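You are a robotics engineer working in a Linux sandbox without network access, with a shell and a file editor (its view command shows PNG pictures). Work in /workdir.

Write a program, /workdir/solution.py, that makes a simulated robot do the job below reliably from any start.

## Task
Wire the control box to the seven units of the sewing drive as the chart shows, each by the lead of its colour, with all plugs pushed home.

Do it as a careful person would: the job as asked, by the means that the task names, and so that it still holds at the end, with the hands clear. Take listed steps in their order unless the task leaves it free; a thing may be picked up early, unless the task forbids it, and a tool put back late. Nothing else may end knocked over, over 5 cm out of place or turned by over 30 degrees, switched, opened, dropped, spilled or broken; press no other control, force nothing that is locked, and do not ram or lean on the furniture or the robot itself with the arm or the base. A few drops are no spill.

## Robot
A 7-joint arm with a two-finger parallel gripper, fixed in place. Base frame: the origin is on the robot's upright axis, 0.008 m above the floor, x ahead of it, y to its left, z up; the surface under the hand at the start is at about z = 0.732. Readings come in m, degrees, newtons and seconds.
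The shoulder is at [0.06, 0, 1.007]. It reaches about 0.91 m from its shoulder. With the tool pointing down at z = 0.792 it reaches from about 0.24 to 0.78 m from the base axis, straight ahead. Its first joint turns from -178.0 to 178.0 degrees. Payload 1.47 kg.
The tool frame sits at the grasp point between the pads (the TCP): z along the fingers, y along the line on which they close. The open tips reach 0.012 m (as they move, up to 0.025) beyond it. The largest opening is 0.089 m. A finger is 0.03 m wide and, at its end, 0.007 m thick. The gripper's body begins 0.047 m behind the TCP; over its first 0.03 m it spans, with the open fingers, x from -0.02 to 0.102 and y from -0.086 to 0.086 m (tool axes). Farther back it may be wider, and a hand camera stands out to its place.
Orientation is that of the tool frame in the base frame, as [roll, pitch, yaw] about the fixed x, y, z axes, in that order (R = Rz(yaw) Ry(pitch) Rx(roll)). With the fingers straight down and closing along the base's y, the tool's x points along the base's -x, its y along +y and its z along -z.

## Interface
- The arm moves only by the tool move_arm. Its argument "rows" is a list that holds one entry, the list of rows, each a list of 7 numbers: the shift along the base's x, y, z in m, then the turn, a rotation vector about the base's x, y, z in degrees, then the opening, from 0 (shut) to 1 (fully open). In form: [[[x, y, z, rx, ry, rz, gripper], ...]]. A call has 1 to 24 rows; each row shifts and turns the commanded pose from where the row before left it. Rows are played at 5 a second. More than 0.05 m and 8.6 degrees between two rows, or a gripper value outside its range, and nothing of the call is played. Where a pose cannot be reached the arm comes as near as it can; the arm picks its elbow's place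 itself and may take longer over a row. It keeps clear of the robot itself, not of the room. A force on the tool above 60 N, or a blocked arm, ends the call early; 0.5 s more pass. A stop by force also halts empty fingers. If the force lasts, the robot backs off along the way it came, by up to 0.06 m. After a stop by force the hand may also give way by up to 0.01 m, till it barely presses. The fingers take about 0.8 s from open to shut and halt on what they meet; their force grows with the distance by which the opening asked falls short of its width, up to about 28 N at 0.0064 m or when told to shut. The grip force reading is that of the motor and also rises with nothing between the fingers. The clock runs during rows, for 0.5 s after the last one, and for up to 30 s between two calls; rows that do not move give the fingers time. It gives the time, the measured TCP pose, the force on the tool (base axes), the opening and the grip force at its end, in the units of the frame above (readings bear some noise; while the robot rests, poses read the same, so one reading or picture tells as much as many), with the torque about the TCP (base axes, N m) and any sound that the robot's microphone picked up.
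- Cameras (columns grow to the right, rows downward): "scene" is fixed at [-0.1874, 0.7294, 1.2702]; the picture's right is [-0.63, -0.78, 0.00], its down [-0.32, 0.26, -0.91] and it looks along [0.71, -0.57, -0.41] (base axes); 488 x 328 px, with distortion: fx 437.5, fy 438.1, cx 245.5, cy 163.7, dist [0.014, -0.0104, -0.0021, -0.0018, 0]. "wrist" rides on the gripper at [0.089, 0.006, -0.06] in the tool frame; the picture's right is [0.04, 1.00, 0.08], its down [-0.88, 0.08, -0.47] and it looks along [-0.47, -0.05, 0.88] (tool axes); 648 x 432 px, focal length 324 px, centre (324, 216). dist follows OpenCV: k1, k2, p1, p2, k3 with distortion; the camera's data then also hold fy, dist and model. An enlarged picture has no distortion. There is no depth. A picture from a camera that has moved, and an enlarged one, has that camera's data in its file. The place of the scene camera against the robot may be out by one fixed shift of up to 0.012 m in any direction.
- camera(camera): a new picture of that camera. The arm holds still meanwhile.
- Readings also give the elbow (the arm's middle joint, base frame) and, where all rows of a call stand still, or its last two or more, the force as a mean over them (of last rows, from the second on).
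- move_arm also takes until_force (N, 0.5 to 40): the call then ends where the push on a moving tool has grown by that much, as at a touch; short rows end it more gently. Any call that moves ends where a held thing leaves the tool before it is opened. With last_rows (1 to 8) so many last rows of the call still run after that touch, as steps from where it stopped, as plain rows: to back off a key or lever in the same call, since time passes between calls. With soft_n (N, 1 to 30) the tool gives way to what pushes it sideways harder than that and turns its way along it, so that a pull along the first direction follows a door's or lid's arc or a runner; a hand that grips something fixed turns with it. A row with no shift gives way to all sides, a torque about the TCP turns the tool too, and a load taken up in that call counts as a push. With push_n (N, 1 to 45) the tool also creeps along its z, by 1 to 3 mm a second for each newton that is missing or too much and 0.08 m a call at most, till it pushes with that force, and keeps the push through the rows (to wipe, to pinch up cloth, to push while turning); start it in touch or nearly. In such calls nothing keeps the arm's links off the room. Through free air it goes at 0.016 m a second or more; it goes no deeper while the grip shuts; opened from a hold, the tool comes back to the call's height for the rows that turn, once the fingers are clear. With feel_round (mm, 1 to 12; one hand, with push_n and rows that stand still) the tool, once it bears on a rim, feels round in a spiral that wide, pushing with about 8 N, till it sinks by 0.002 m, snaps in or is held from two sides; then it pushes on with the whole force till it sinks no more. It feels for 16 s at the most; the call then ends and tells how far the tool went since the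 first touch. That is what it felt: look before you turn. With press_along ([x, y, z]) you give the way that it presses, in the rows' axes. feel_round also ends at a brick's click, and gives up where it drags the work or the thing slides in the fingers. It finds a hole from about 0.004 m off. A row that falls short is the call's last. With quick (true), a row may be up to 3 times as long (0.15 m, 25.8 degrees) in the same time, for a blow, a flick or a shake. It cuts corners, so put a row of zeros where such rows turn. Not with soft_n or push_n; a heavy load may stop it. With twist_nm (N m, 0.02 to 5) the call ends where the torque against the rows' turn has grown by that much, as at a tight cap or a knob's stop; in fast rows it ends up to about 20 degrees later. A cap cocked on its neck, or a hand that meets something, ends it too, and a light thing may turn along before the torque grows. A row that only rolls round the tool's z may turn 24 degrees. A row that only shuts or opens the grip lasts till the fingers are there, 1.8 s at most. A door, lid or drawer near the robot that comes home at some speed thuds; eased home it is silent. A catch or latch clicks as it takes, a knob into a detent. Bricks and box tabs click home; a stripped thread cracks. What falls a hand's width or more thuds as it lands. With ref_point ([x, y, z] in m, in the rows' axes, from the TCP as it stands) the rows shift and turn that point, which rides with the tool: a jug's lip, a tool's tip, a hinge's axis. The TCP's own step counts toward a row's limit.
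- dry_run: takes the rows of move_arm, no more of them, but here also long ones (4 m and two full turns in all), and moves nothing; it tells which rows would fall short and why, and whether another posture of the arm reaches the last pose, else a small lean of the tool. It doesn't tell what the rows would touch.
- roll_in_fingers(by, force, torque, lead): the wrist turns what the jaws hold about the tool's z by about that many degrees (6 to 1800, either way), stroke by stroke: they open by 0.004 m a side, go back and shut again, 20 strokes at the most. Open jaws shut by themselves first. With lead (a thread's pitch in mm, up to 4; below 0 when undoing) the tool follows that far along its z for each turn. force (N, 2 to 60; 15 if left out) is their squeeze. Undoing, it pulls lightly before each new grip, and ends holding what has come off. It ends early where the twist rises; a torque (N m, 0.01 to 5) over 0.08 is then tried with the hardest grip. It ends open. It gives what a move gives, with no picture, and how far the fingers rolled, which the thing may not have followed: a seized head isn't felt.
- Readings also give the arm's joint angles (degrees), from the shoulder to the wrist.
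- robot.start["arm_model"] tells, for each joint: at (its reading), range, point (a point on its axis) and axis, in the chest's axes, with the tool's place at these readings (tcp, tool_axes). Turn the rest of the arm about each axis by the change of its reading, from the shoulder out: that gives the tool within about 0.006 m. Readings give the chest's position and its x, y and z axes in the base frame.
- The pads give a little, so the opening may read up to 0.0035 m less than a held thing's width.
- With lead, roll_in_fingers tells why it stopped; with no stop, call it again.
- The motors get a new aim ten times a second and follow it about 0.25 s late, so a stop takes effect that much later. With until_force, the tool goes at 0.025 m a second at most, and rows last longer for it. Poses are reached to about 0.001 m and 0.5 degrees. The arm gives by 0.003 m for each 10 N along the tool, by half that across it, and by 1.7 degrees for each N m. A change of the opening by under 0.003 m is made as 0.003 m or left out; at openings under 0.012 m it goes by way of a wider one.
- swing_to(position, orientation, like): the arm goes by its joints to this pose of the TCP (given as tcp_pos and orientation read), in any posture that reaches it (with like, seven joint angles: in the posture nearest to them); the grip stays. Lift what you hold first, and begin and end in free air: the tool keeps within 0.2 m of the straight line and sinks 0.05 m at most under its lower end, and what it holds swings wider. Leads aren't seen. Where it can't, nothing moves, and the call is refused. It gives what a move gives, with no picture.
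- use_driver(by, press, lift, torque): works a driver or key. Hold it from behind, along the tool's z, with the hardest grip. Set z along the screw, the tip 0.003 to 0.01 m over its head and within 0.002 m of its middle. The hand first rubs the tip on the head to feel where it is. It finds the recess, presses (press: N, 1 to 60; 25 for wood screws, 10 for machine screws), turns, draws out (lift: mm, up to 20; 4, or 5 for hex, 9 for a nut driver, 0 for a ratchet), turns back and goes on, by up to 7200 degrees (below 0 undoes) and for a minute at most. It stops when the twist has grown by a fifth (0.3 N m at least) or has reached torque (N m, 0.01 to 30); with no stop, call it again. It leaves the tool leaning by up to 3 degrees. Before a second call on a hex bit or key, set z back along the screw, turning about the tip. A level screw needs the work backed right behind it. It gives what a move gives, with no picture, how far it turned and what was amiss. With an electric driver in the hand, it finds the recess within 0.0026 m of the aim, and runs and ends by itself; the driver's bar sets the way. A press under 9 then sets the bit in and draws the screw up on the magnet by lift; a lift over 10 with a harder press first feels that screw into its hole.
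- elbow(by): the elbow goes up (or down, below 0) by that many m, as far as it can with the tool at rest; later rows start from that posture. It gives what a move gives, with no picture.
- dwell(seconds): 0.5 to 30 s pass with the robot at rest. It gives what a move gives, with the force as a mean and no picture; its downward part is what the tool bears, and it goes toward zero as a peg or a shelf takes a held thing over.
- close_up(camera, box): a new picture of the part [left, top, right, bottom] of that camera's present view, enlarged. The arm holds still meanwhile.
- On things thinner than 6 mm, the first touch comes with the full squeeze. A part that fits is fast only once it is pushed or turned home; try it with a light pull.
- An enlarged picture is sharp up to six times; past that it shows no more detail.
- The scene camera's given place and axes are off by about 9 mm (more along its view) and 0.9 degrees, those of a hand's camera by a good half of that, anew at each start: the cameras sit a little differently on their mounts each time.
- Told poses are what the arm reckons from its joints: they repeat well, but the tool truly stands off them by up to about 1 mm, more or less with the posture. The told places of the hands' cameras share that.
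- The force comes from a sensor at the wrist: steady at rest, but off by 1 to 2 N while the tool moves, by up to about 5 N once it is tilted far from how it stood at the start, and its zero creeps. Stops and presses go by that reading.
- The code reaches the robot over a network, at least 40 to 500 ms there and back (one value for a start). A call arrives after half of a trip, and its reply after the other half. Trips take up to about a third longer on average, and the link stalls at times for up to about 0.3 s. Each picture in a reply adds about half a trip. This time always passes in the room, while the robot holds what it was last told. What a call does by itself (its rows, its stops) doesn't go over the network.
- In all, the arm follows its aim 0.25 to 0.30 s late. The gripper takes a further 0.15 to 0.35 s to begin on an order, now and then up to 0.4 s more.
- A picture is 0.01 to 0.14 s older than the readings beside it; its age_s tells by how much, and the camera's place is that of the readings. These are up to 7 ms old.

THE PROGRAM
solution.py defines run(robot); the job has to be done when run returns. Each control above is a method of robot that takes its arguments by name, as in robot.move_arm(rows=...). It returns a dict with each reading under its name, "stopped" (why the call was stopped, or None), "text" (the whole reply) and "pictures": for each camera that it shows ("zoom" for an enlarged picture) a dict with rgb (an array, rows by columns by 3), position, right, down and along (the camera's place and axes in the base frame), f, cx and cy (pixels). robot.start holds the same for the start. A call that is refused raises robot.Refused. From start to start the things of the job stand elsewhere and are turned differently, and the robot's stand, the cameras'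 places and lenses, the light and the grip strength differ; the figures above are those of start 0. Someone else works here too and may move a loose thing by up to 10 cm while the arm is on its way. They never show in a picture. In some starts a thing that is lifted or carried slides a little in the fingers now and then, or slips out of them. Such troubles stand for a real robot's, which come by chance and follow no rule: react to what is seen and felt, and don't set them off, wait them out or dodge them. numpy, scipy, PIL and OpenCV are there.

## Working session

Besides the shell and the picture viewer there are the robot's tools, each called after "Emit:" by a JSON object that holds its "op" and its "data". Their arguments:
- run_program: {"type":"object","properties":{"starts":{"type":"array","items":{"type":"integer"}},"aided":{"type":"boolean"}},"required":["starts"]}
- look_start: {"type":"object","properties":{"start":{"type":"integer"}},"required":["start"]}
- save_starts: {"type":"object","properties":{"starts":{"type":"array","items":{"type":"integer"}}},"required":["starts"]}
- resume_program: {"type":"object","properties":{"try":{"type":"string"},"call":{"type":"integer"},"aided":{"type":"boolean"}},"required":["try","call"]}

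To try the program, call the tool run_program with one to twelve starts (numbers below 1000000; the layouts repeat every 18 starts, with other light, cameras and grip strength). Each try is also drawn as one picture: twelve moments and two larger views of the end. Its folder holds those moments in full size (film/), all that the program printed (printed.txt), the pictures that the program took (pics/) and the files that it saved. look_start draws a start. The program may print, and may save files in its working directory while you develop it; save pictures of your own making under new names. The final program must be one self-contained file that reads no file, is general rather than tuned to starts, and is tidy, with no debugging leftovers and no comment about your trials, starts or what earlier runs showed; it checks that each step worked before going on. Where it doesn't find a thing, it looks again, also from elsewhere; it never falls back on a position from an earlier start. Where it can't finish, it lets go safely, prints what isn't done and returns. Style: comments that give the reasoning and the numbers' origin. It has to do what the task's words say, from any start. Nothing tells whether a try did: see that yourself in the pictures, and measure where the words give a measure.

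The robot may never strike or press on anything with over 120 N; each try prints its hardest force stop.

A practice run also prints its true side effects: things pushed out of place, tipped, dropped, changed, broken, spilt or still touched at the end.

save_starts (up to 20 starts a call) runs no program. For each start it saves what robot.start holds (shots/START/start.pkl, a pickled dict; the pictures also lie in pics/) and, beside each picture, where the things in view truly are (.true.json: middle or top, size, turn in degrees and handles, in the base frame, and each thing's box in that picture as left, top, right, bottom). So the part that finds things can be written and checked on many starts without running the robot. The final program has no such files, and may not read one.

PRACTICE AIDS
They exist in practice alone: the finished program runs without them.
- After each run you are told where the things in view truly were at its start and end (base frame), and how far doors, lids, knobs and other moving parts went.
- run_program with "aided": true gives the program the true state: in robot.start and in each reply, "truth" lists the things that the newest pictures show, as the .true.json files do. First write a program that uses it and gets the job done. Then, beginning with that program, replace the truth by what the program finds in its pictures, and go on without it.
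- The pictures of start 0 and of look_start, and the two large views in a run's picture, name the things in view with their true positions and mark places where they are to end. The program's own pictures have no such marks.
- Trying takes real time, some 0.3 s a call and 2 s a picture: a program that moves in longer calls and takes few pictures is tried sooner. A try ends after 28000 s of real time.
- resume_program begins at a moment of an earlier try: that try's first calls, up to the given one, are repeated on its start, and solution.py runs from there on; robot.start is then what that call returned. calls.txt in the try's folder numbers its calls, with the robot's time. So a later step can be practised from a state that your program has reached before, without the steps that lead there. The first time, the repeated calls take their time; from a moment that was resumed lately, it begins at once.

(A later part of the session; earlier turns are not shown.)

```bash
cd /workdir && cat src/a_head.py src/b_arm.py src/c_marks.py
```

```text
import cv2
import numpy as np
from scipy import ndimage
from scipy.optimize import least_squares, linear_sum_assignment, minimize
from scipy.spatial.transform import Rotation

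UP = np.array([0.0, 0.0, 1.0])


def unit(v):
    return np.asarray(v, float) / np.linalg.norm(v)


def heading(degrees):
    """The level unit vector with this bearing from the base's x."""
    return np.array([np.cos(np.radians(degrees)), np.sin(np.radians(degrees)), 0.0])


def bearing(v):
    return float(np.degrees(np.arctan2(v[1], v[0])))


def wrap(degrees):
    return (degrees + 180.0) % 360.0 - 180.0


def turn(axis, degrees):
    return Rotation.from_rotvec(np.asarray(axis, float) * degrees, degrees=True).as_matrix()


def hand_down(side):
    """Tool axes with the fingers straight down and the camera's side (tool x) at this bearing."""
    return turn(UP, side) @ np.diag([1.0, -1.0, -1.0])


def disc(radius):
    size = 2 * int(round(radius)) + 1
    return cv2.getStructuringElement(cv2.MORPH_ELLIPSE, (size, size))


class View:
    """A picture with its pinhole camera. Pixel centres lie at half numbers."""

    def __init__(self, picture, fix=None):
        self.rgb = picture["rgb"]
        self.f, self.centre = picture["f"], np.array([picture["cx"], picture["cy"]])
        self.size = np.array(self.rgb.shape[1::-1])
        self.told_place = np.array(picture["position"], float)
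        told = np.stack([picture[k] for k in ("right", "down", "along")], 1)
        self.told_axes = Rotation.from_matrix(told).as_matrix()
        self.correct(np.zeros(6) if fix is None else fix)

    def correct(self, fix):
        """Apply the mount's error: a shift and a rotation vector in the camera's own axes."""
        self.place = self.told_place + self.told_axes @ fix[:3]
        self.axes = self.told_axes @ Rotation.from_rotvec(fix[3:]).as_matrix()
        return self

    def pixel(self, points):
        local = (np.asarray(points) - self.place) @ self.axes
        return self.centre + self.f * local[..., :2] / np.maximum(local[..., 2:], 1e-3)

    def shows(self, points, margin=0):
        px = self.pixel(points)
        return np.all((px >= margin) & (px <= self.size - margin), axis=-1)

    def ray(self, pixels):
        flat = (np.asarray(pixels, float) - self.centre) / self.f
        rays = np.concatenate([flat, np.ones_like(flat[..., :1])], -1) @ self.axes.T
        return rays / np.linalg.norm(rays, axis=-1, keepdims=True)

    def on_plane(self, pixels, point, normal=UP):
        rays = self.ray(pixels)
        return self.place + rays * (((point - self.place) @ normal) / (rays @ normal))[..., None]

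    def sample(self, points, image=None):
        """The picture (or an image of its size) at a two-dimensional array of points."""
        px = (self.pixel(points) - 0.5).astype(np.float32)
        image = self.rgb if image is None else image
        return cv2.remap(image, px[..., 0], px[..., 1], cv2.INTER_LINEAR, borderMode=cv2.BORDER_REPLICATE)


def triangulate(sightings):
    """The point nearest to the rays through (view, pixel) pairs."""
    lhs, rhs = np.zeros((3, 3)), np.zeros(3)
    for view, pixel in sightings:
        ray = view.ray(pixel)
        across = np.eye(3) - np.outer(ray, ray)
        lhs += across
        rhs += across @ view.place
    return np.linalg.solve(lhs, rhs)


FULL_OPENING = 0.0888


class Arm:
    """Moves the tool to absolute poses and takes pictures with the hand's camera.

    A pose is a place, the bearing of the camera's side of the hand, and a lean (a rotation vector in
    degrees). The wrist's last joint reads about the place's bearing less that side, so keeping the two
    within half a turn of each other keeps the joint in its range.
    """

    def __init__(self, robot):
        self.robot, self.reading = robot, robot.start
        self.aim, self.aim_axes = self.place, self.axes
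        self.rests = 3
        self.opening = FULL_OPENING
        self.side = bearing(self.axes[:, 0]) % 360.0 - (360.0 if self.reading["joint angles"][6] > 0 else 0.0)
        self.lean = np.zeros(3)
        self.fix = np.zeros(6)
        self.first_view = View(robot.start["pictures"]["wrist"])
        self.told_mount = self.axes.T @ (self.first_view.told_place - self.place), self.axes.T @ self.first_view.told_axes

    @property
    def place(self):
        return np.array(self.reading["tcp_pos"], float)

    @property
    def axes(self):
        return Rotation.from_euler("xyz", self.reading["orientation"], degrees=True).as_matrix()

    @property
    def force(self):
        return np.array(self.reading.get("mean force", self.reading["contact_force"]), float)

    @property
    def width(self):
        return self.reading["grip_width"]

    @property
    def mount(self):
        """The camera's place and axes in the tool frame."""
        place, axes = self.told_mount
        return place + axes @ self.fix[:3], axes @ Rotation.from_rotvec(self.fix[3:]).as_matrix()

    def play(self, rows, **options):
        grip = min(1.0, self.opening / FULL_OPENING)
        self.reading = self.robot.move_arm(rows=[[[*map(float, row), grip] for row in rows]], **options)
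        trace("mv", self.reading, options)  # DEV
        return self.reading

    def move(self, place, side=None, lean=None, opening=None, step=0.04, **options):
        """Go there in a straight line. Returns whether it got there without being stopped."""
        place = np.array(place, float)
        side = self.side if side is None else bearing(place) + wrap(side - bearing(place))
        lean = self.lean if lean is None else np.array(lean, float)
        self.opening = self.opening if opening is None else opening
        swing = abs(side - self.side) + np.linalg.norm(lean - self.lean)
        count = int(max(1, np.ceil(np.linalg.norm(place - self.aim) / step), np.ceil(swing / min(7.5, 300 * step))))
        poses = np.linspace([*self.aim, self.side, *self.lean], [*place, side, *lean], count + 1)[1:]
        for first in range(0, count, 22):
            part = poses[first:first + 22]
            start, rows = np.array([*self.aim, self.side, *self.lean]), []
            for pose in part:
                axes = turn(pose[4:], 1.0) @ hand_down(pose[3])
                rows.append([*(pose[:3] - self.aim), *Rotation.from_matrix(axes @ self.aim_axes.T).as_rotvec(degrees=True)])
                self.aim, self.aim_axes, self.side, self.lean = pose[:3], axes, pose[3], pose[4:]
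            self.play(rows + [[0] * 6], **options)
            if self.reading["stopped"] or any("out of reach" in key for key in self.reading):
                self.note_stop(start, part[-1])
                return False
        if np.linalg.norm(self.force) < 2.0:
            # At rest in free air the tool stands at its aim but for a scatter of half a millimetre.
            self.rests = min(self.rests + 1, 5) if np.linalg.norm(self.place - self.aim) < 0.003 else 1
            self.aim = self.aim + (self.place - self.aim) / self.rests
            error = Rotation.from_matrix(self.axes @ self.aim_axes.T).as_rotvec()
            self.aim_axes = Rotation.from_rotvec(error / self.rests).as_matrix() @ self.aim_axes
        return True

    def note_stop(self, start, end):
        """After a stop the robot's aim lies on the line of the rows, as far along as the tool got."""
        line = end - start
        share = np.clip((self.place - start[:3]) @ line[:3] / max(line[:3] @ line[:3], 1e-9), 0.0, 1.0)
        pose = start + share * line
        self.aim, self.side, self.lean, self.rests = pose[:3], pose[3], pose[4:], 0
        if np.abs(line[3:]).max() > 0.5:
            self.side += wrap(bearing((turn(self.lean, -1.0) @ self.axes)[:, 0]) - self.side)
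            self.aim_axes = self.axes

    def shift(self, by, **options):
        return self.move(self.aim + by, **options)

    def grip(self, opening):
        self.opening = opening
        self.play([[0] * 6] * 2)

    def relax(self):
        """Bring the elbow back over the shoulder. It wanders sideways in long moves, toward the joints' limits."""
        joints, round_base = self.reading["joint angles"], bearing(self.aim)
        if abs(joints[2]) > 30 or abs(joints[4]) > 60:
            try:
                self.reading = self.robot.swing_to(
                    position=self.aim.tolist(), orientation=Rotation.from_matrix(self.aim_axes).as_euler("xyz", degrees=True).tolist(),
                    like=[round_base, 0, 0, joints[3], 0, 60, round_base - self.side])
                trace("swing", self.reading)  # DEV
            except self.robot.Refused:
                self.reading = self.robot.elbow(by=0.2)
                trace("elbow", self.reading)  # DEV
            self.play([[0] * 6])

    def travel(self, place, side=None, lean=None, opening=None):
        """A long move through free air, with nothing in the hand."""
        for _ in range(2):
            arrived = self.move(place, side, lean, opening)
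            self.relax()
            if arrived:
                break
        return arrived

    def place_camera(self, eye, side, opening=None):
        """Bring the camera to a place, with the fingers straight down."""
        return self.travel(eye - hand_down(side) @ self.mount[0], side, np.zeros(3), opening)

    def aim_camera(self, target, distance, twist, pitch=None):
        """Look at a point from that distance, with the wrist turned by `twist` from the arm's own plane.

        With a pitch, the hand leans in that plane till the camera looks that far forward of straight down.
        A sideways lean would swing the elbow out, where the told poses are several times less exact.
        """
        offset, axes = self.mount
        sight = axes @ unit((0, -0.1, 1))   # a little over the picture's middle, away from the fingers
        level = hand_down(twist) @ sight
        tilt = 0.0 if pitch is None else pitch - np.degrees(np.arctan2(level[0], -level[2]))
        place = target
        for _ in range(4):
            side, lean = bearing(place) + twist, heading(bearing(place) - 90) * tilt
            place = target - turn(lean, 1.0) @ hand_down(side) @ (offset + sight * distance)
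        return self.travel(place, side, lean)

    def look(self, target=None, zoom=1.0):
        """A picture, whole or enlarged about a point."""
        if target is None:
            return View(self.robot.camera(camera="wrist")["pictures"]["wrist"], self.fix)
        offset, axes = self.mount
        local = (self.axes @ axes).T @ (target - self.place - self.axes @ offset)
        whole = self.first_view
        size = np.round(whole.size / zoom / (3, 2)) * (3, 2)
        corner = np.clip(np.round(whole.centre + whole.f * local[:2] / local[2] - size / 2), 0, whole.size - size)
        box = [int(x) for x in (*corner, *(corner + size))]
        return View(self.robot.close_up(camera="wrist", box=box)["pictures"]["zoom"], self.fix)


def darkness(rgb, radius):
    """How much darker each pixel is than the surface round it (0 to 1), for marks up to that radius."""
    grey = cv2.GaussianBlur(rgb.astype(np.float32).mean(2), (0, 0), 0.7)
    surface = cv2.morphologyEx(grey, cv2.MORPH_CLOSE, disc(radius))
    return 1.0 - grey / np.maximum(surface, 1.0)


def dark_marks(view, distance):
    """Print and holes seen from about that distance: their middle pixels and their areas in pixels."""
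    scale = view.f / distance
    dark = darkness(view.rgb, max(4, 0.009 * scale))
    count, labels, stats, _ = cv2.connectedComponentsWithStats((dark > 0.22).astype(np.uint8))
    middles, areas = [], []
    for i in range(1, count):
        x, y, w, h, area = stats[i]
        if area < 4 or max(w, h) > 0.034 * scale or min(x, y) < 2 or x + w > view.size[0] - 2 or y + h > view.size[1] - 2:
            continue
        patch = np.where(labels[y:y + h, x:x + w] == i, dark[y:y + h, x:x + w], 0.0)
        depth = np.percentile(patch[patch > 0], 90)
        if depth > 0.3:
            # The edge lies where half the mark's own darkness is reached, whatever the blur.
            cover = np.clip(2.0 * patch / depth - 0.5, 0.0, 1.0)
            row, column = ndimage.center_of_mass(cover)
            middles.append((x + column + 0.5, y + row + 0.5))
            areas.append(cover.sum())
    return np.array(middles).reshape(-1, 2), np.array(areas)


def rows_of_seven(view, pixels, height):
    """Rows of seven evenly spaced marks that run across the robot's view, each from left to right.

    The box bears three such rows: its sockets, the digits over them and the digits on its top. A level
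    row stays even on whatever level plane it is cast, so the height need only be roughly right.
    """
    usable = np.flatnonzero(view.ray(pixels)[:, 2] < -0.2)
    points = view.on_plane(pixels[usable], UP * height)[:, :2]
    gaps = np.linalg.norm(points[:, None] - points[None], axis=2)
    rows = []
    for i, j in zip(*np.nonzero((gaps > 6 * 0.026) & (gaps < 6 * 0.044))):
        span, middle = points[j] - points[i], (points[i] + points[j]) / 2
        if abs(wrap(bearing(span) - bearing(middle) + 90)) > 45:
            continue
        length = gaps[i, j]
        along = (points - points[i]) @ span / length
        aside = np.abs((points - points[i]) @ np.array([-span[1], span[0]]) / length)
        members = np.flatnonzero((aside < 0.004) & (along > -0.02) & (along < length + 0.02))
        if len(members) == 7:
            members = members[np.argsort(along[members])]
            if np.abs(along[members] - np.linspace(0, length, 7)).max() < 0.003:
                rows.append(usable[members])
    return rows
```

```bash
cd /workdir && cat src/d_survey.py
```

```text
class Trouble(Exception):
    """Something that the job cannot go on without was not found."""


class Socket:
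    def __init__(self, name, place, area):
        self.name, self.place = name, place
        # The holes measure about 14, 29 and 115 square millimetres.
        self.kind = "jack" if area < 21e-6 else "barrel" if area < 58e-6 else "flat"
        self.colour = None
        self.filled = False


class Bench:
    """The row of sockets. Bench coordinates run from port 4: to the left, out from the faces, up from the top."""

    SOCKET_HEIGHT = 0.0445

    def __init__(self, ports, others=()):
        ends = others if len(others) > 1 else ports
        self.left = unit((ends[0] - ends[-1]) * (1, 1, 0))
        self.inward = np.cross(self.left, UP)
        self.facing = bearing(self.inward)
        self.origin = ports.mean(0) - UP * self.SOCKET_HEIGHT
        self.basis = np.stack([self.left, -self.inward, UP])

    def at(self, *where):
        return self.origin + np.stack(np.broadcast_arrays(*where), -1) @ self.basis

    def locate(self, points):
        return (points - self.origin) @ self.basis.T


class Survey:
    """Finds the box and the units, and measures how the hand's camera really sits on its mount."""

    def __init__(self, arm):
        self.arm = arm
        # The faces are seen with the camera on the robot's side of the hand, which is the wrist's limit
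        # either way round. The survey starts near the nearer limit and ends near the other.
        self.way = 1 if arm.side > bearing(arm.place) else -1
        self.shots, self.charts = [], []
        self.bench = self.landmarks = None

    def shoot(self, target, distance, twist, pitch, zoom):
        self.arm.aim_camera(target, distance, twist, pitch)
        view = self.arm.look(target, zoom)
        view.marks, view.areas = dark_marks(view, np.linalg.norm(target - view.place))
        view.pairs = np.zeros(0, int), np.zeros(0, int)
        self.shots.append(view)
        return view

    def find_box_roughly(self):
        view, first = self.arm.first_view, bearing(self.arm.place)
        height = 0.81   # of the digits, on a bench about 0.735 high
        for step in (0, 35, -35, 70, -70, 18, -18, 52, -52, None):
            marks, _ = dark_marks(view, 0.38)
            rows = rows_of_seven(view, marks, height)
            if rows:
                row = np.mean([view.on_plane(marks[r], UP * height) for r in rows], 0)
                self.bench = Bench(row - UP * 0.025)
                return
            if step is not None:
                self.arm.aim_camera(heading(first + step) * 0.64 + UP * 0.78, 0.42, self.way * 160, 40)
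                view = self.arm.look()
        raise Trouble("the control box was not found")

    def face_box(self, way, wanted):
        """Pictures that show the sockets and both rows of digits. Far and near ones together give the scale."""
        for distance, twist, pitch in ((0.36, 160, 45), (0.24, 160, 48), (0.3, 145, 40), (0.27, 165, 52), (0.38, 140, 50), (0.32, 165, 38)):
            middle = self.bench.at(0, 0, 0.06)
            view = self.shoot(middle, distance, way * twist, pitch, distance / 0.22)
            rows = rows_of_seven(view, view.marks, middle[2])
            rows.sort(key=lambda row: -self.bench.locate(view.on_plane(view.marks[row], middle))[:, 1].mean())
            log("box rows", len(rows))  # DEV
            if len(rows) == 3:
                view.pairs = np.arange(21), np.concatenate(rows)
                if self.landmarks is None:
                    # First guess: the three rows at their usual heights over the bench.
                    self.landmarks = np.vstack([view.on_plane(view.marks[row], self.bench.at(0, 0, up)) for row, up in zip(rows, (0.0445, 0.068, 0.083))])
                    self.bench = Bench(self.landmarks[:7])
                wanted -= 1
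                if wanted == 0:
                    return
        raise Trouble("the control box's ports were not made out")

    def circle_box(self):
        """Look at the box's top with the hand turned all ways: the mount's error turns with it, the box does not."""
        top, wanted = self.landmarks[17], 3
        for twist, distance in ((70, 0.28), (0, 0.17), (-70, 0.28), (-45, 0.3), (0, 0.24), (45, 0.3)):
            view = self.shoot(top + heading(bearing(top) + self.way * twist) * abs(twist) * 4e-4, distance, self.way * twist, None, 1.05)
            rows = rows_of_seven(view, view.marks, top[2])
            misses = [np.linalg.norm(view.on_plane(view.marks[row], top).mean(0) - top) for row in rows]
            log("circle", np.array(misses))  # DEV
            if min(misses, default=1.0) < 0.045:
                view.pairs = np.arange(14, 21), rows[np.argmin(misses)]
                wanted -= 1
                if wanted == 0:
                    return
        raise Trouble("the camera could not be checked against the control box")

    def pair_by_place(self, gate):
        for view in self.shots:
            miss = np.linalg.norm(view.pixel(self.landmarks)[:, None] - view.marks[None], axis=2)
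            reach = gate * view.f / np.linalg.norm(self.landmarks - view.place, axis=1)
            on_top = (np.arange(len(self.landmarks)) // 7) == 2
            faced = (self.bench.locate(view.place)[1] > 0.05) | on_top
            near = np.flatnonzero(faced & (miss.min(1, initial=1e9) < reach))
            view.pairs = near, np.array([miss[k].argmin() for k in near], int)

    def adjust(self):
        """Fit the mount's error and the landmarks to all pictures."""
        def misfit(x):
            points, parts = x[6:].reshape(-1, 3), []
            for view in self.shots:
                seen, marks = points[view.pairs[0]], view.marks[view.pairs[1]]
                parts.append((view.correct(x[:6]).pixel(seen) - marks) / view.f * np.linalg.norm(seen - view.place, axis=1)[:, None])
            # All sockets stand in one level line, to about half a millimetre.
            sockets = self.bench.locate(np.vstack([points[:7], points[21:]]))
            _, out, up = (sockets - sockets.mean(0)).T
            line = np.concatenate([up, out - np.polyval(np.polyfit(sockets[:, 0], out, 1), sockets[:, 0])])
            # Errors in units of the arm's own scatter, 0.2 mm, and weak ties to the values so far.
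            return np.concatenate([np.vstack(parts).ravel() / 2e-4, line / 3e-4, x[:6] / 0.01, (points - self.landmarks).ravel() / 0.03])

        fit = least_squares(misfit, np.concatenate([self.arm.fix, self.landmarks.ravel()]), x_scale=1e-3, ftol=1e-5)
        fit = least_squares(misfit, fit.x, loss="soft_l1", x_scale=1e-3, ftol=1e-5)
        self.arm.fix, self.landmarks = fit.x[:6], fit.x[6:].reshape(-1, 3)
        log("adjust", [len(v.pairs[0]) for v in self.shots], self.arm.fix * 1e3, float(np.sqrt(np.mean(fit.fun ** 2))))  # DEV
        for view in self.shots + self.charts:
            view.correct(self.arm.fix)
        self.bench = Bench(self.landmarks[:7], self.landmarks[21:])

    def face_area(self, view, index, place):
        """The true area of a mark on a front face."""
        ray = view.ray(view.marks[index])
        return view.areas[index] * (np.linalg.norm(place - view.place) / view.f) ** 2 * (ray @ view.axes[:, 2]) ** 3 / abs(ray @ self.bench.inward)

    def unit_holes(self):
        """Marks beside the box that two pictures both put at the sockets' height and in the line of the faces."""
        level = self.landmarks[:7].mean(0)
        found = []
        for view in self.shots:
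            places = view.on_plane(view.marks, level)
            left, out, _ = self.bench.locate(places).T
            frontal = view.ray(view.marks) @ self.bench.inward > 0.4
            for k in np.flatnonzero(frontal & (np.abs(out) < 0.008) & (np.abs(left) > 0.14) & (np.abs(left) < 0.6)):
                if 7e-6 < self.face_area(view, k, places[k]) < 170e-6:
                    found.append((view, places[k]))
        holes = []
        for view, place in found:
            same = [p for v, p in found if np.linalg.norm(p - place) < 0.0018]
            if len(same) >= 2:
                holes.append((len(same), np.mean(same, 0)))
        kept = []
        for _, place in sorted(holes, key=lambda hole: -hole[0]):
            if all(np.linalg.norm(place - other) > 0.04 for other in kept):
                kept.append(place)
        return sorted(kept, key=lambda place: -self.bench.locate(place)[0])

    def shoot_units(self, way, pitch=46):
        """Two pictures of the units on one side of the box (1 for the left, -1 for the right)."""
        for left, distance, zoom, more in ((0.27, 0.33, 1.35, -4), (0.31, 0.25, 1.05, 4)):
            target = self.bench.at(way * left, 0, 0.045)
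            # The camera's tilt, turned sideways, makes up for the angle between the arm and the faces.
            aslant = np.clip(way * wrap(bearing(target) - self.bench.facing), 15, 45)
            self.shoot(target, distance, way * (180 - aslant), pitch + more, zoom)

    def shoot_chart(self, way, distance=0.42, pitch=52):
        middle = self.bench.at(0, -0.2, 0.13)
        self.arm.aim_camera(middle, distance, way * 160, pitch)
        self.charts.append(self.arm.look(middle, distance / 0.3))

    def sightings(self, place):
        """The pictures that show a mark at this place on a front face, the most telling first."""
        seen = []
        for view in self.shots:
            miss = np.linalg.norm(view.marks - view.pixel(place), axis=1)
            detail = view.f / np.linalg.norm(place - view.place)
            square_on = unit(place - view.place) @ self.bench.inward
            if square_on > 0.4 and miss.min(initial=1e9) < 0.001 * detail:
                seen.append((detail * square_on, view, self.face_area(view, miss.argmin(), place)))
        return sorted(seen, key=lambda s: -s[0])

    def run(self):
        self.find_box_roughly()
        self.face_box(self.way, 2)
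        self.shoot_chart(self.way)
        self.shoot_units(self.way)
        self.circle_box()
        self.face_box(-self.way, 1)
        self.shoot_units(-self.way)
        dump("survey0", (self.shots, self.charts, self.landmarks, self.bench))  # DEV
        self.adjust()
        self.pair_by_place(0.0025)
        self.adjust()
        holes = self.unit_holes()
        self.landmarks = np.vstack([self.landmarks, *holes])
        self.pair_by_place(0.0015)
        self.adjust()
        for place in [*self.landmarks[:7], *self.landmarks[21:]]:
            log(self.bench.locate(place), [round(s[2] * 1e6) for s in self.sightings(place)])  # DEV
        dump("survey", (self.shots, self.charts, self.landmarks, self.bench))  # DEV
```

```bash
cd /workdir && cat src/e_leads.py src/z_dev.py e7.py dev.py t10.py t12.py
```

```text
# The leads' hues in a picture divided by the bench's colour, which takes out the camera's colour cast.
HUES = {"red": 0.0, "orange": 24.0, "yellow": 52.0, "green": 140.0, "blue": 225.0, "purple": 257.0}
# A plug's body: length, width, height; then the length of its pin.
BODIES = {"flat": (0.0255, 0.014, 0.012, 0.012), "jack": (0.028, 0.0115, 0.0115, 0.014), "barrel": (0.028, 0.0115, 0.0115, 0.0095)}


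class Plug:
    """A plug that lies loose: the middle of its body, and the bearing that its pin points to."""

    def __init__(self, colour, kind, middle, pointing, score):
        self.colour, self.kind, self.middle, self.pointing, self.score = colour, kind, middle, pointing, score
        self.ahead, self.across = heading(pointing), heading(pointing + 90)
        self.length, self.width, self.height, self.pin = BODIES[kind]


class Palette:
    """What the colours look like in this room."""

    def __init__(self, bench, views):
        self.hues, self.grey = dict(HUES), 0.0
        tints = [self.tint(view, bench)[0] for view in views]
        face = bench.at(np.linspace(-0.1, 0.1, 30)[None], 0, np.array([[0.015], [0.025]]))
        samples = np.concatenate([view.sample(face, np.dstack([t.real, t.imag]))[view.shows(face, 2)] for view, t in zip(views, tints)])
        self.grey = complex(*np.median(samples, 0))
        vivid = np.concatenate([t[(np.abs(t) > 0.55) & self.tint(view, bench)[2]] for view, t in zip(views, tints)])
        hues = np.degrees(np.angle(vivid))
        for _ in range(4):
            nearest = self.nearest(hues)
            for k, (name, hue) in enumerate(self.hues.items()):
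                if np.sum(nearest == k) > 50:
                    self.hues[name] = hue + float(np.median(wrap(hues[nearest == k] - hue)))

    def nearest(self, hues):
        table = np.abs(wrap(np.arange(360.0)[:, None] - list(self.hues.values()))).argmin(1)
        return table[np.round(hues).astype(int) % 360]

    @staticmethod
    def tint(view, bench):
        """Saturation and hue as one complex number, the picture divided by the bench's colour, and where the bench is."""
        pixels = np.stack(np.meshgrid(*(np.arange(n) + 0.5 for n in view.size)), -1)
        left, out, _ = np.moveaxis(bench.locate(view.on_plane(pixels, bench.origin)), -1, 0)
        rgb = cv2.GaussianBlur(view.rgb.astype(np.float32), (0, 0), 0.7) + 1.0
        top = (out > 0) & (out < bench.depth) & (np.abs(left) < 0.6) & (view.ray(pixels)[..., 2] < 0)
        usual = np.percentile(rgb[top].max(1), 70) if top.any() else 255.0
        top &= rgb.max(2) > 0.4 * usual   # the fingers are black
        scaled = rgb / (np.median(rgb[top], 0) if top.any() else usual)
        hue, saturation, value = np.moveaxis(cv2.cvtColor(scaled.astype(np.float32), cv2.COLOR_RGB2HSV), -1, 0)
        return (saturation * np.clip(value / 0.15 - 1.6, 0, 1) * np.exp(1j * np.radians(hue))).astype(np.complex64), scaled, top


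class Scene:
    """A picture of the bench, sorted into one map for each lead's colour."""

    def __init__(self, view, bench, palette):
        self.view, self.bench = view, bench
        self.scale = view.f / np.linalg.norm(view.on_plane(view.size / 2, bench.origin) - view.place)   # pixels a metre
        tint, scaled, self.top = palette.tint(view, bench)
        # Gloss, metal and the grey housings all lie between the bench's colour and grey.
        paler = np.clip((tint * np.conj(palette.grey)).real / max(abs(palette.grey) ** 2, 1e-6), 0, 1) * palette.grey
        vivid = np.clip((np.abs(tint - paler) - 0.13) / 0.22, 0, 1).astype(np.float32)
        nearest = palette.nearest(np.degrees(np.angle(tint)))
        self.maps = {name: vivid * (nearest == k) for k, name in enumerate(palette.hues)}
        self.vivid = vivid
        self.hidden = cv2.dilate(cv2.morphologyEx((scaled.max(2) < 0.36).astype(np.float32), cv2.MORPH_OPEN, disc(0.004 * self.scale)), disc(2))
        # White stands out best in blue. It is judged against the bench close by, which has glare and shadows.
        light = np.log(scaled[..., 2]).astype(np.float32)
        bare = cv2.erode((self.top & (vivid < 0.2)).astype(np.float32), disc(2))
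        small, weight = (cv2.resize(image, None, fx=500 / self.scale, fy=500 / self.scale, interpolation=cv2.INTER_AREA) for image in (light * bare, bare))
        round_about = cv2.GaussianBlur(small, (0, 0), 8) / (cv2.GaussianBlur(weight, (0, 0), 8) + 1e-4)
        ground = cv2.medianBlur(np.clip((small + (1 - weight) * round_about) * 100 + 150, 0, 255).astype(np.uint8), 21)
        ground = cv2.resize(cv2.GaussianBlur(ground.astype(np.float32), (0, 0), 2), tuple(view.size)) / 100 - 1.5
        self.maps["white"] = np.clip((light - ground) / 0.2, -0.6, 2.0) * (1 - vivid) * (1 - self.hidden)

    def fit(self, colour, kind, middle, pointings, alongs, asides):
        """The pose, of all those given, at which a plug's outline lies best on the edges of the colour."""
        length, width, height, _ = BODIES[kind]
        turn_by, along, aside = (a.ravel() for a in np.meshgrid(np.radians(pointings), alongs, asides, indexing="ij"))
        ahead = np.stack([np.cos(turn_by), np.sin(turn_by), 0 * turn_by], 1)
        across = np.cross(UP, ahead)
        middles = middle + along[:, None] * ahead + aside[:, None] * across
        # Seen aslant, the body covers more of the bench.
        slant = (middle - self.view.place) / (self.view.place - middle)[2]
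        half_length = length / 2 + 0.4 * height * np.abs(ahead @ slant)
        half_width = width / 2 + height / 2 * np.abs(across @ slant) if kind == "flat" else width / 2 * np.hypot(1, across @ slant)
        # Outline points: shares of the half length and width, metres to add to them, the outward normal.
        outline = [(x, y, 0, 0, 0, y) for x in np.linspace(-0.8, 0.8, 6) for y in (-1, 1)]
        outline += [(x, y * 0.75, 0, 0, x, 0) for x in (-1, 1, 1) for y in (-1, 1)]
        outline += [(-1, 0, -back, y * half, 0, y) for back, half in ((0.003, 0.0034), (0.007, 0.0028), (0.012, 0.0023)) for y in (-1, 1)]
        x, y, more_x, more_y, normal_x, normal_y = np.array(outline).T
        x, y = x * half_length[:, None] + more_x, y * half_width[:, None] + more_y
        gap = max(0.0008, 1.3 / self.scale)
        inner, outer = (self.view.sample(middles[:, None] + (x + way * gap * normal_x)[..., None] * ahead[:, None]
                                         + (y + way * gap * normal_y)[..., None] * across[:, None], self.maps[colour]) for way in (-1, 1))
        steps = 1.25 * (inner - outer) / np.sqrt(0.56 + (inner - outer) ** 2)
        # A cord can match one flank, but not both.
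        scores = steps.mean(1) - 0.4 * np.abs(steps[:, 0:12:2].mean(1) - steps[:, 1:12:2].mean(1))
        if colour == "white":
            scores -= self.view.sample(middles[:, None] + np.linspace(-0.01, 0.01, 5)[:, None] * ahead[:, None], self.vivid).mean(1)
        best = scores.argmax()
        return Plug(colour, kind, middles[best], float(np.degrees(turn_by[best])), float(scores[best]))

    def plugs(self, colour, kind):
        """The plugs of a colour that lie on the bench, the plainest first."""
        # Blurred by 3.5 mm, a body keeps nine tenths of its colour and a cord less than half.
        blurred = cv2.GaussianBlur(np.minimum(self.maps[colour], 1.0), (0, 0), 0.0035 * self.scale)
        if colour == "white":   # in glare it is no lighter than the bench, only lighter than its own shadow
            blurred = 1.2 * blurred - cv2.GaussianBlur(blurred, (0, 0), 0.005 * self.scale) + 0.42 - self.vivid
        peaks = (blurred == cv2.dilate(blurred, np.ones((int(0.008 * self.scale) | 1,) * 2))) & (blurred > 0.5)
        rows, columns = np.nonzero(peaks)
        places = self.view.on_plane(np.stack([columns, rows], 1) + 0.5, self.bench.at(0, 0, 0.006))
        left, out, _ = self.bench.locate(places).T
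        usable = np.flatnonzero((out > 0) & (out < self.bench.depth + 0.012) & (np.abs(left) < 0.62))
        found, tried = [], []
        for k in usable[np.argsort(-blurred[rows, columns][usable])]:
            if len(tried) < 40 and all(np.linalg.norm(places[k] - other) > 0.008 for other in tried):
                tried.append(places[k])
                plug = self.fit(colour, kind, places[k], np.arange(0, 360, 10), np.linspace(-0.009, 0.009, 7), np.linspace(-0.002, 0.002, 5))
                if plug.score > 0.25:
                    for fine in (1.0, 0.4):
                        steps = np.linspace(-fine, fine, 7)
                        plug = self.fit(colour, kind, plug.middle, plug.pointing + 6 * steps, 0.002 * steps, 0.0008 * steps)
                    found.append(plug)
        kept = []
        for plug in sorted(found, key=lambda plug: -plug.score):
            spine = plug.middle + np.linspace(-0.022, 0.018, 12)[None, :, None] * plug.ahead
            whole = self.view.shows(spine, 0.006 * self.scale).all() and self.view.sample(spine, self.hidden).max() < 0.5
            if whole and all(np.linalg.norm(plug.middle - other.middle) > 0.016 for other in kept):
                kept.append(plug)
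        return kept

def log(*a):  # DEV
    with open("log.txt", "a") as f:  # DEV
        print(*[np.round(x, 4).tolist() if isinstance(x, np.ndarray) else round(float(x), 4) if isinstance(x, float) else x for x in a], file=f)  # DEV
def trace(tag, r, options=""):  # DEV
    skip = ('stopped', 'text', 'time', 'tcp_pos', 'orientation', 'contact_force', 'moment', 'grip_width', 'finger_force', 'joint angles', 'elbow', 'chest position', 'chest axes', 'truth', 'pictures', 'arm_model', "joints allow a turn about the tool's z of", 'mean force')  # DEV
    log("   ", tag, r['time'], r['tcp_pos'], r['orientation'], 'F', r['contact_force'], 'w', r['grip_width'], [round(a) for a in r['joint angles']], options or "", (r['stopped'] or '')[:50], {k: v for k, v in r.items() if k not in skip and not k.startswith('stopped')} or "")  # DEV
def dump(name, x):  # DEV
    import pickle, types  # DEV
    def conv(o):  # DEV
        if isinstance(o, (list, tuple)): return [conv(a) for a in o]  # DEV
        if isinstance(o, dict): return {k: conv(a) for k, a in o.items()}  # DEV
        if hasattr(o, "__dict__"): return {"__c": type(o).__name__, **{k: conv(a) for k, a in o.__dict__.items() if k not in ("arm", "robot")}}  # DEV
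        return o  # DEV
    x = conv(x)  # DEV
    pickle.dump(x, open(name + ".pkl", "wb"))  # DEV
def run(robot):
    arm=Arm(robot)
    s=Survey(arm);s.run();b=s.bench
    log('origin',b.origin,b.facing)
    V=[];T=list(robot.start['truth'])
    def tr():
        for t in arm.reading.get('truth',[]): T.append(t)
    for l in (.33,0,-.33)[::-s.way]:
        arm.aim_camera(b.at(l,.16,0),.37,0,2);V.append(arm.look())
    T+=robot.camera(camera='scene')['truth']
    P=[]
    for t in T:
        if 'plug' in t['name'] and all(np.linalg.norm(np.subtract(t['centre'],q['centre']))>.005 for q in P): P.append(t)
    C=[]
    rng=np.random.default_rng(int(b.origin[0]*1e5))
    pick=[t for t in P if 'white' in t['name']]+[t for t in rng.permutation(P) if 'white' not in t['name']][:3]
    pick.sort(key=lambda t:b.locate(np.array(t['centre']))[0]*s.way*-1)
    for t in pick:
        p=np.array(t['centre']);side=t['yaw']+90
        arm.travel(np.array([*p[:2],b.origin[2]+.135])-heading(side)*.005,side,np.zeros(3))
        C.append((t,arm.look(p,2.4)))
    dump('over',(V,b,arm.fix,P,C))
import glob,pickle,sys,time
for _f in sorted(glob.glob('/workdir/src/*.py')): exec(compile(open(_f).read(),_f,'exec'))
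from PIL import Image
np.set_printoptions(precision=4,suppress=True,linewidth=170)
def log(*a): print(*[np.round(x,4).tolist() if isinstance(x,np.ndarray) else round(float(x),4) if isinstance(x,float) else x for x in a])
def dump(*a): pass
def undump(path):
    def conv(o):
        if isinstance(o,list): return [conv(a) for a in o]
        if isinstance(o,dict):
            d={k:conv(a) for k,a in o.items() if k!='__c'}
            if '__c' in o:
                x=object.__new__(globals()[o['__c']]);x.__dict__.update(d);return x
            return d
        return o
    return conv(pickle.load(open(path,'rb')))
def grid(ims,cols,out='v/m.png',scale=1):
    ims=[np.clip(i,0,255).astype(np.uint8) for i in ims];ims=[np.dstack([i]*3) if i.ndim==2 else i for i in ims]
    if scale!=1: ims=[cv2.resize(i,None,fx=scale,fy=scale,interpolation=cv2.INTER_AREA if scale<1 else cv2.INTER_CUBIC) for i in ims]
    h=max(i.shape[0] for i in ims)+2;w=max(i.shape[1] for i in ims)+2
    W=np.zeros((h*((len(ims)+cols-1)//cols),w*cols,3),np.uint8)
    for k,i in enumerate(ims): W[k//cols*h:k//cols*h+i.shape[0],k%cols*w:k%cols*w+i.shape[1]]=i
    Image.fromarray(W).save('/workdir/'+out)
exec(open('dev.py').read())
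K=dict(blue='flat',purple='flat',green='jack',yellow='jack',red='barrel',white='barrel',orange='barrel')
for s in range(18):
    V,b,fix,P,C=undump(f'data/{s}/over.pkl');b.depth=.33
    t0=time.time()
    pal=Palette(b,V);S=[Scene(v,b,pal) for v in V];t1=time.time()
    line=f'{s} {abs(pal.grey):.2f} '
    for c in K:
        F=sorted([p for sc in S for p in sc.plugs(c,K[c])],key=lambda p:-p.score);kept=[]
        for p in F:
            if all(np.linalg.norm(p.middle-q.middle)>.02 for q in kept): kept.append(p)
        line+=c[0]+':'+' '.join('%d'%(p.score*100) for p in kept[:3])
        for t in P:
            if t['name'].startswith(c):
                p=min(kept[:2],key=lambda p:np.linalg.norm(p.middle[:2]-t['centre'][:2]))
                if np.linalg.norm(p.middle[:2]-t['centre'][:2])>.008 or abs(wrap(p.pointing-t['yaw']-90))>10: line+='!!'
        line+=' | '
    print(line,round(t1-t0,1),round(time.time()-t1,1))
exec(open('dev.py').read())
K=dict(blue='flat',purple='flat',green='jack',yellow='jack',red='barrel',white='barrel',orange='barrel')
for s in range(18):
    V,b,fix,P,C=undump(f'data/{s}/over.pkl');b.depth=.33
    pal=Palette(b,V);line=f'{s} ';t0=time.time()
    for t,v in C:
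        c=t['name'].split()[0];F=Scene(v,b,pal).plugs(c,K[c])
        if not F: line+=c[0]+' NONE | ';continue
        p=F[0];e=np.array(t['centre'])-p.middle
        line+='%s %d/%d a%.1f l%.1f y%.0f | '%(c[0],p.score*100,F[1].score*100 if len(F)>1 else 0,e@p.ahead*1e3,e@p.across*1e3,wrap(p.pointing-t['yaw']-90))
    print(line,round(time.time()-t0,1))
```

View /workdir/start0/pics/000_scene.png

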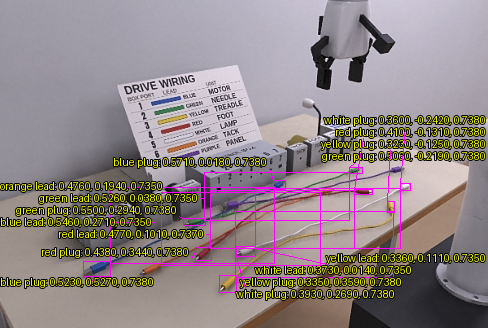

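```bash
cd /workdir && cat t6.py t7.py t8.py t11.py; ls -la v | tail -30; ls -l data | head -5; cat e6.py e8.py | head -120
```

```text
exec(open('dev.py').read())
ims=[]
for d in sys.argv[1:]:
    shots,charts,L,b=undump(d+'/survey.pkl')
    l=np.arange(.46,-.46,-.0005);u=np.arange(.1,-.015,-.0005)
    P=b.at(l[None],0,u[:,None])
    fr=[v for v in shots if b.locate(v.place)[1]>.1]
    best=np.zeros(P.shape[:2]);im=np.zeros(P.shape)
    for v in fr:
        q=v.shows(P,5)*v.f/np.linalg.norm(P-v.place,axis=2)**2*((P-v.place)@b.inward)*(v.pixel(P)[...,1]<330)
        m=q>best;im[m]=v.sample(P)[m];best=np.maximum(q,best)
    im[200,::4]=(255,0,0)
    ims.append(im)
grid(ims,1)
exec(open('dev.py').read())
ims=[]
for s in range(18):
    V,b,fix,P,C=undump(f'data/{s}/over.pkl')
    l=np.arange(.52,-.5,-.0017);o=np.arange(-.01,.38,.0017)
    G=b.at(l[None],o[:,None],.005)
    best=np.zeros(G.shape[:2]);im=np.zeros(G.shape)
    for v in V:
        s_=v.sample(G);q=v.shows(G,3)/np.linalg.norm(G-v.place,axis=2)*np.where(cv2.dilate((s_.max(2)<45).astype(np.uint8),disc(3))>0,.1,1)
        m=q>best;im[m]=s_[m];best=np.maximum(q,best)
    cv2.putText(im,str(s),(5,20),0,.7,(255,0,0),2)
    ims.append(im)
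    e=np.array([b.locate(np.array(t['centre']))[2] for t in P]);print(s,round(float(np.median(e))*1e3,1),end='; ')
grid(ims,3)
exec(open('dev.py').read())
ims=[]
for s in range(18):
    V,b,fix,P,C=undump(f'data/{s}/over.pkl')
    for t,v in C:
        if ('white' in t['name'])==(sys.argv[1]=='w'):
            d=heading(t['yaw']+90);n=np.cross(UP,d);c=np.array(t['centre']);c[2]=b.origin[2]+.007
            a=np.arange(-.06,.04,.0004);y=np.arange(.025,-.025,-.0004)
            im=v.sample(c+a[None,:,None]*d+y[:,None,None]*n);cv2.putText(im,str(s),(5,15),0,.5,(255,0,0),1);ims.append(im)
grid(ims,7)
exec(open('dev.py').read())
ims=[]
c=sys.argv[1];kind=sys.argv[2]
for s in range(18):
    V,b,fix,P,C=undump(f'data/{s}/over.pkl');b.depth=.33
    pal=Palette(b,V);S=[Scene(v,b,pal) for v in V]
    F=sorted([(p,sc) for sc in S for p in sc.plugs(c,kind)],key=lambda p:-p[0].score);kept=[]
    for p,sc in F:
        if all(np.linalg.norm(p.middle-q.middle)>.02 for q,_ in kept): kept.append((p,sc))
    for p,sc in (kept+kept)[1:4]:
        a=np.arange(-.04,.04,.0005);y=np.arange(.02,-.02,-.0005);G=p.middle+a[None,:,None]*p.ahead+y[:,None,None]*p.across
        im=np.hstack([sc.view.sample(G),np.dstack([np.clip(sc.view.sample(G,sc.maps[c])*100+80,0,255).astype(np.uint8)]*3)])
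        cv2.putText(im,'%d %d'%(s,p.score*100),(2,12),0,.4,(255,0,0),1);ims.append(im)
grid(ims,6,scale=.95)
total 13160
drwxr-xr-x 2 agent agent    4096 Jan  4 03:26 .
drwxr-xr-x 9 agent agent    4096 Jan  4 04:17 ..
-rw-r--r-- 1 agent agent 1023185 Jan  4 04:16 m.png
-rw-r--r-- 1 agent agent 1248057 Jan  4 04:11 m2.png
-rw-r--r-- 1 agent agent 2056049 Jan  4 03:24 sc_a.png
-rw-r--r-- 1 agent agent 2159353 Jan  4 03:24 sc_b.png
-rw-r--r-- 1 agent agent 2259412 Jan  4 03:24 wr_a.png
-rw-r--r-- 1 agent agent 2403427 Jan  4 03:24 wr_b.png
-rw-r--r-- 1 agent agent 2306572 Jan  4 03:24 wr_c.png
total 0
lrwxrwxrwx 1 agent agent 24 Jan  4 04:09 0 -> /workdir/runs/015_start0
lrwxrwxrwx 1 agent agent 24 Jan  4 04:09 1 -> /workdir/runs/015_start1
lrwxrwxrwx 1 agent agent 25 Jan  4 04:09 10 -> /workdir/runs/016_start10
lrwxrwxrwx 1 agent agent 25 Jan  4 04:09 11 -> /workdir/runs/016_start11
def run(robot):
    arm=Arm(robot)
    sg=np.sign(arm.side)
    def el():
        arm.reading=robot.elbow(by=0.2);trace('elbow',arm.reading);log(arm.reading['elbow'])
    def sw():
        az=bearing(arm.place);q=arm.reading['joint angles']
        try:
            arm.reading=robot.swing_to(position=arm.reading['tcp_pos'],orientation=arm.reading['orientation'],like=[az,0,0,q[3],0,60,az-arm.side]);trace('swing',arm.reading)
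        except robot.Refused as e: log('refused',e)
    az=bearing(arm.place)
    arm.move(heading(az)*.45+UP*1.0,az+100*sg)
    el();el();sw()
    for a,r,z,u in [(40,.5,.95,130),(-30,.5,.95,130),(40,.5,.95,130),(0,.5,.95,100),(0,.5,.95,0),(-30,.7,.8,-30),(30,.35,.8,90),(-30,.7,.8,-30),(30,.35,.8,90),(-30,.7,.8,-30),(-30,.35,.8,-90),(30,.7,.8,30),(-30,.35,.8,-90),(30,.7,.8,30)]:
        arm.move(heading(a+10)*r+UP*(z+.05),a+10+u*sg)
    el();sw()
def run(robot):
    arm=Arm(robot)
    s=Survey(arm);s.find_box_roughly();s.find_box();b=s.bench
    mid=b.at(0,0,.06)
    out=[]
    def snap():
        v=s.note(arm.look(mid,1.4),mid);v.joints=arm.reading['joint angles'];v.tcp=arm.place;v.R=arm.axes;out.append(v)
    for side,lean in ((145,15),(100,30),(-100,30),(-145,15)):
        az=bearing(mid);L=np.cross(heading(az),UP)*lean
        off,ax=arm.mount
        R=turn(L,1)@hand_down(az+side)
        eye=mid-R@ax@unit((0,-.14,1))*.30
        arm.travel(eye-R@off,az+side,L);snap()
        j=arm.reading['joint angles']
        for j1,j3 in ((60,-60),(-60,60),(0,0)):
            try:
                arm.reading=robot.swing_to(position=arm.aim.tolist(),orientation=Rotation.from_matrix(arm.aim_axes).as_euler("xyz", degrees=True).tolist(),like=[j[0]+j1,-20 if j1 else j[1],j3,j[3],0,j[5],j[6]])
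                arm.play([[0]*6]);snap()
            except robot.Refused as e: log('refused',str(e))
    dump('post',(out,s.landmarks,b,robot.start['arm_model']))
```

```bash
cd /workdir && python t7.py
```

```text
0 7.6; 1 9.0; 2 9.8; 3 7.8; 4 6.8; 5 7.1; 6 7.5; 7 7.2; 8 8.3; 9 6.3; 10 5.4; 11 8.3; 12 7.1; 13 7.5; 14 5.8; 15 9.0; 16 5.1; 17 5.4; 
```

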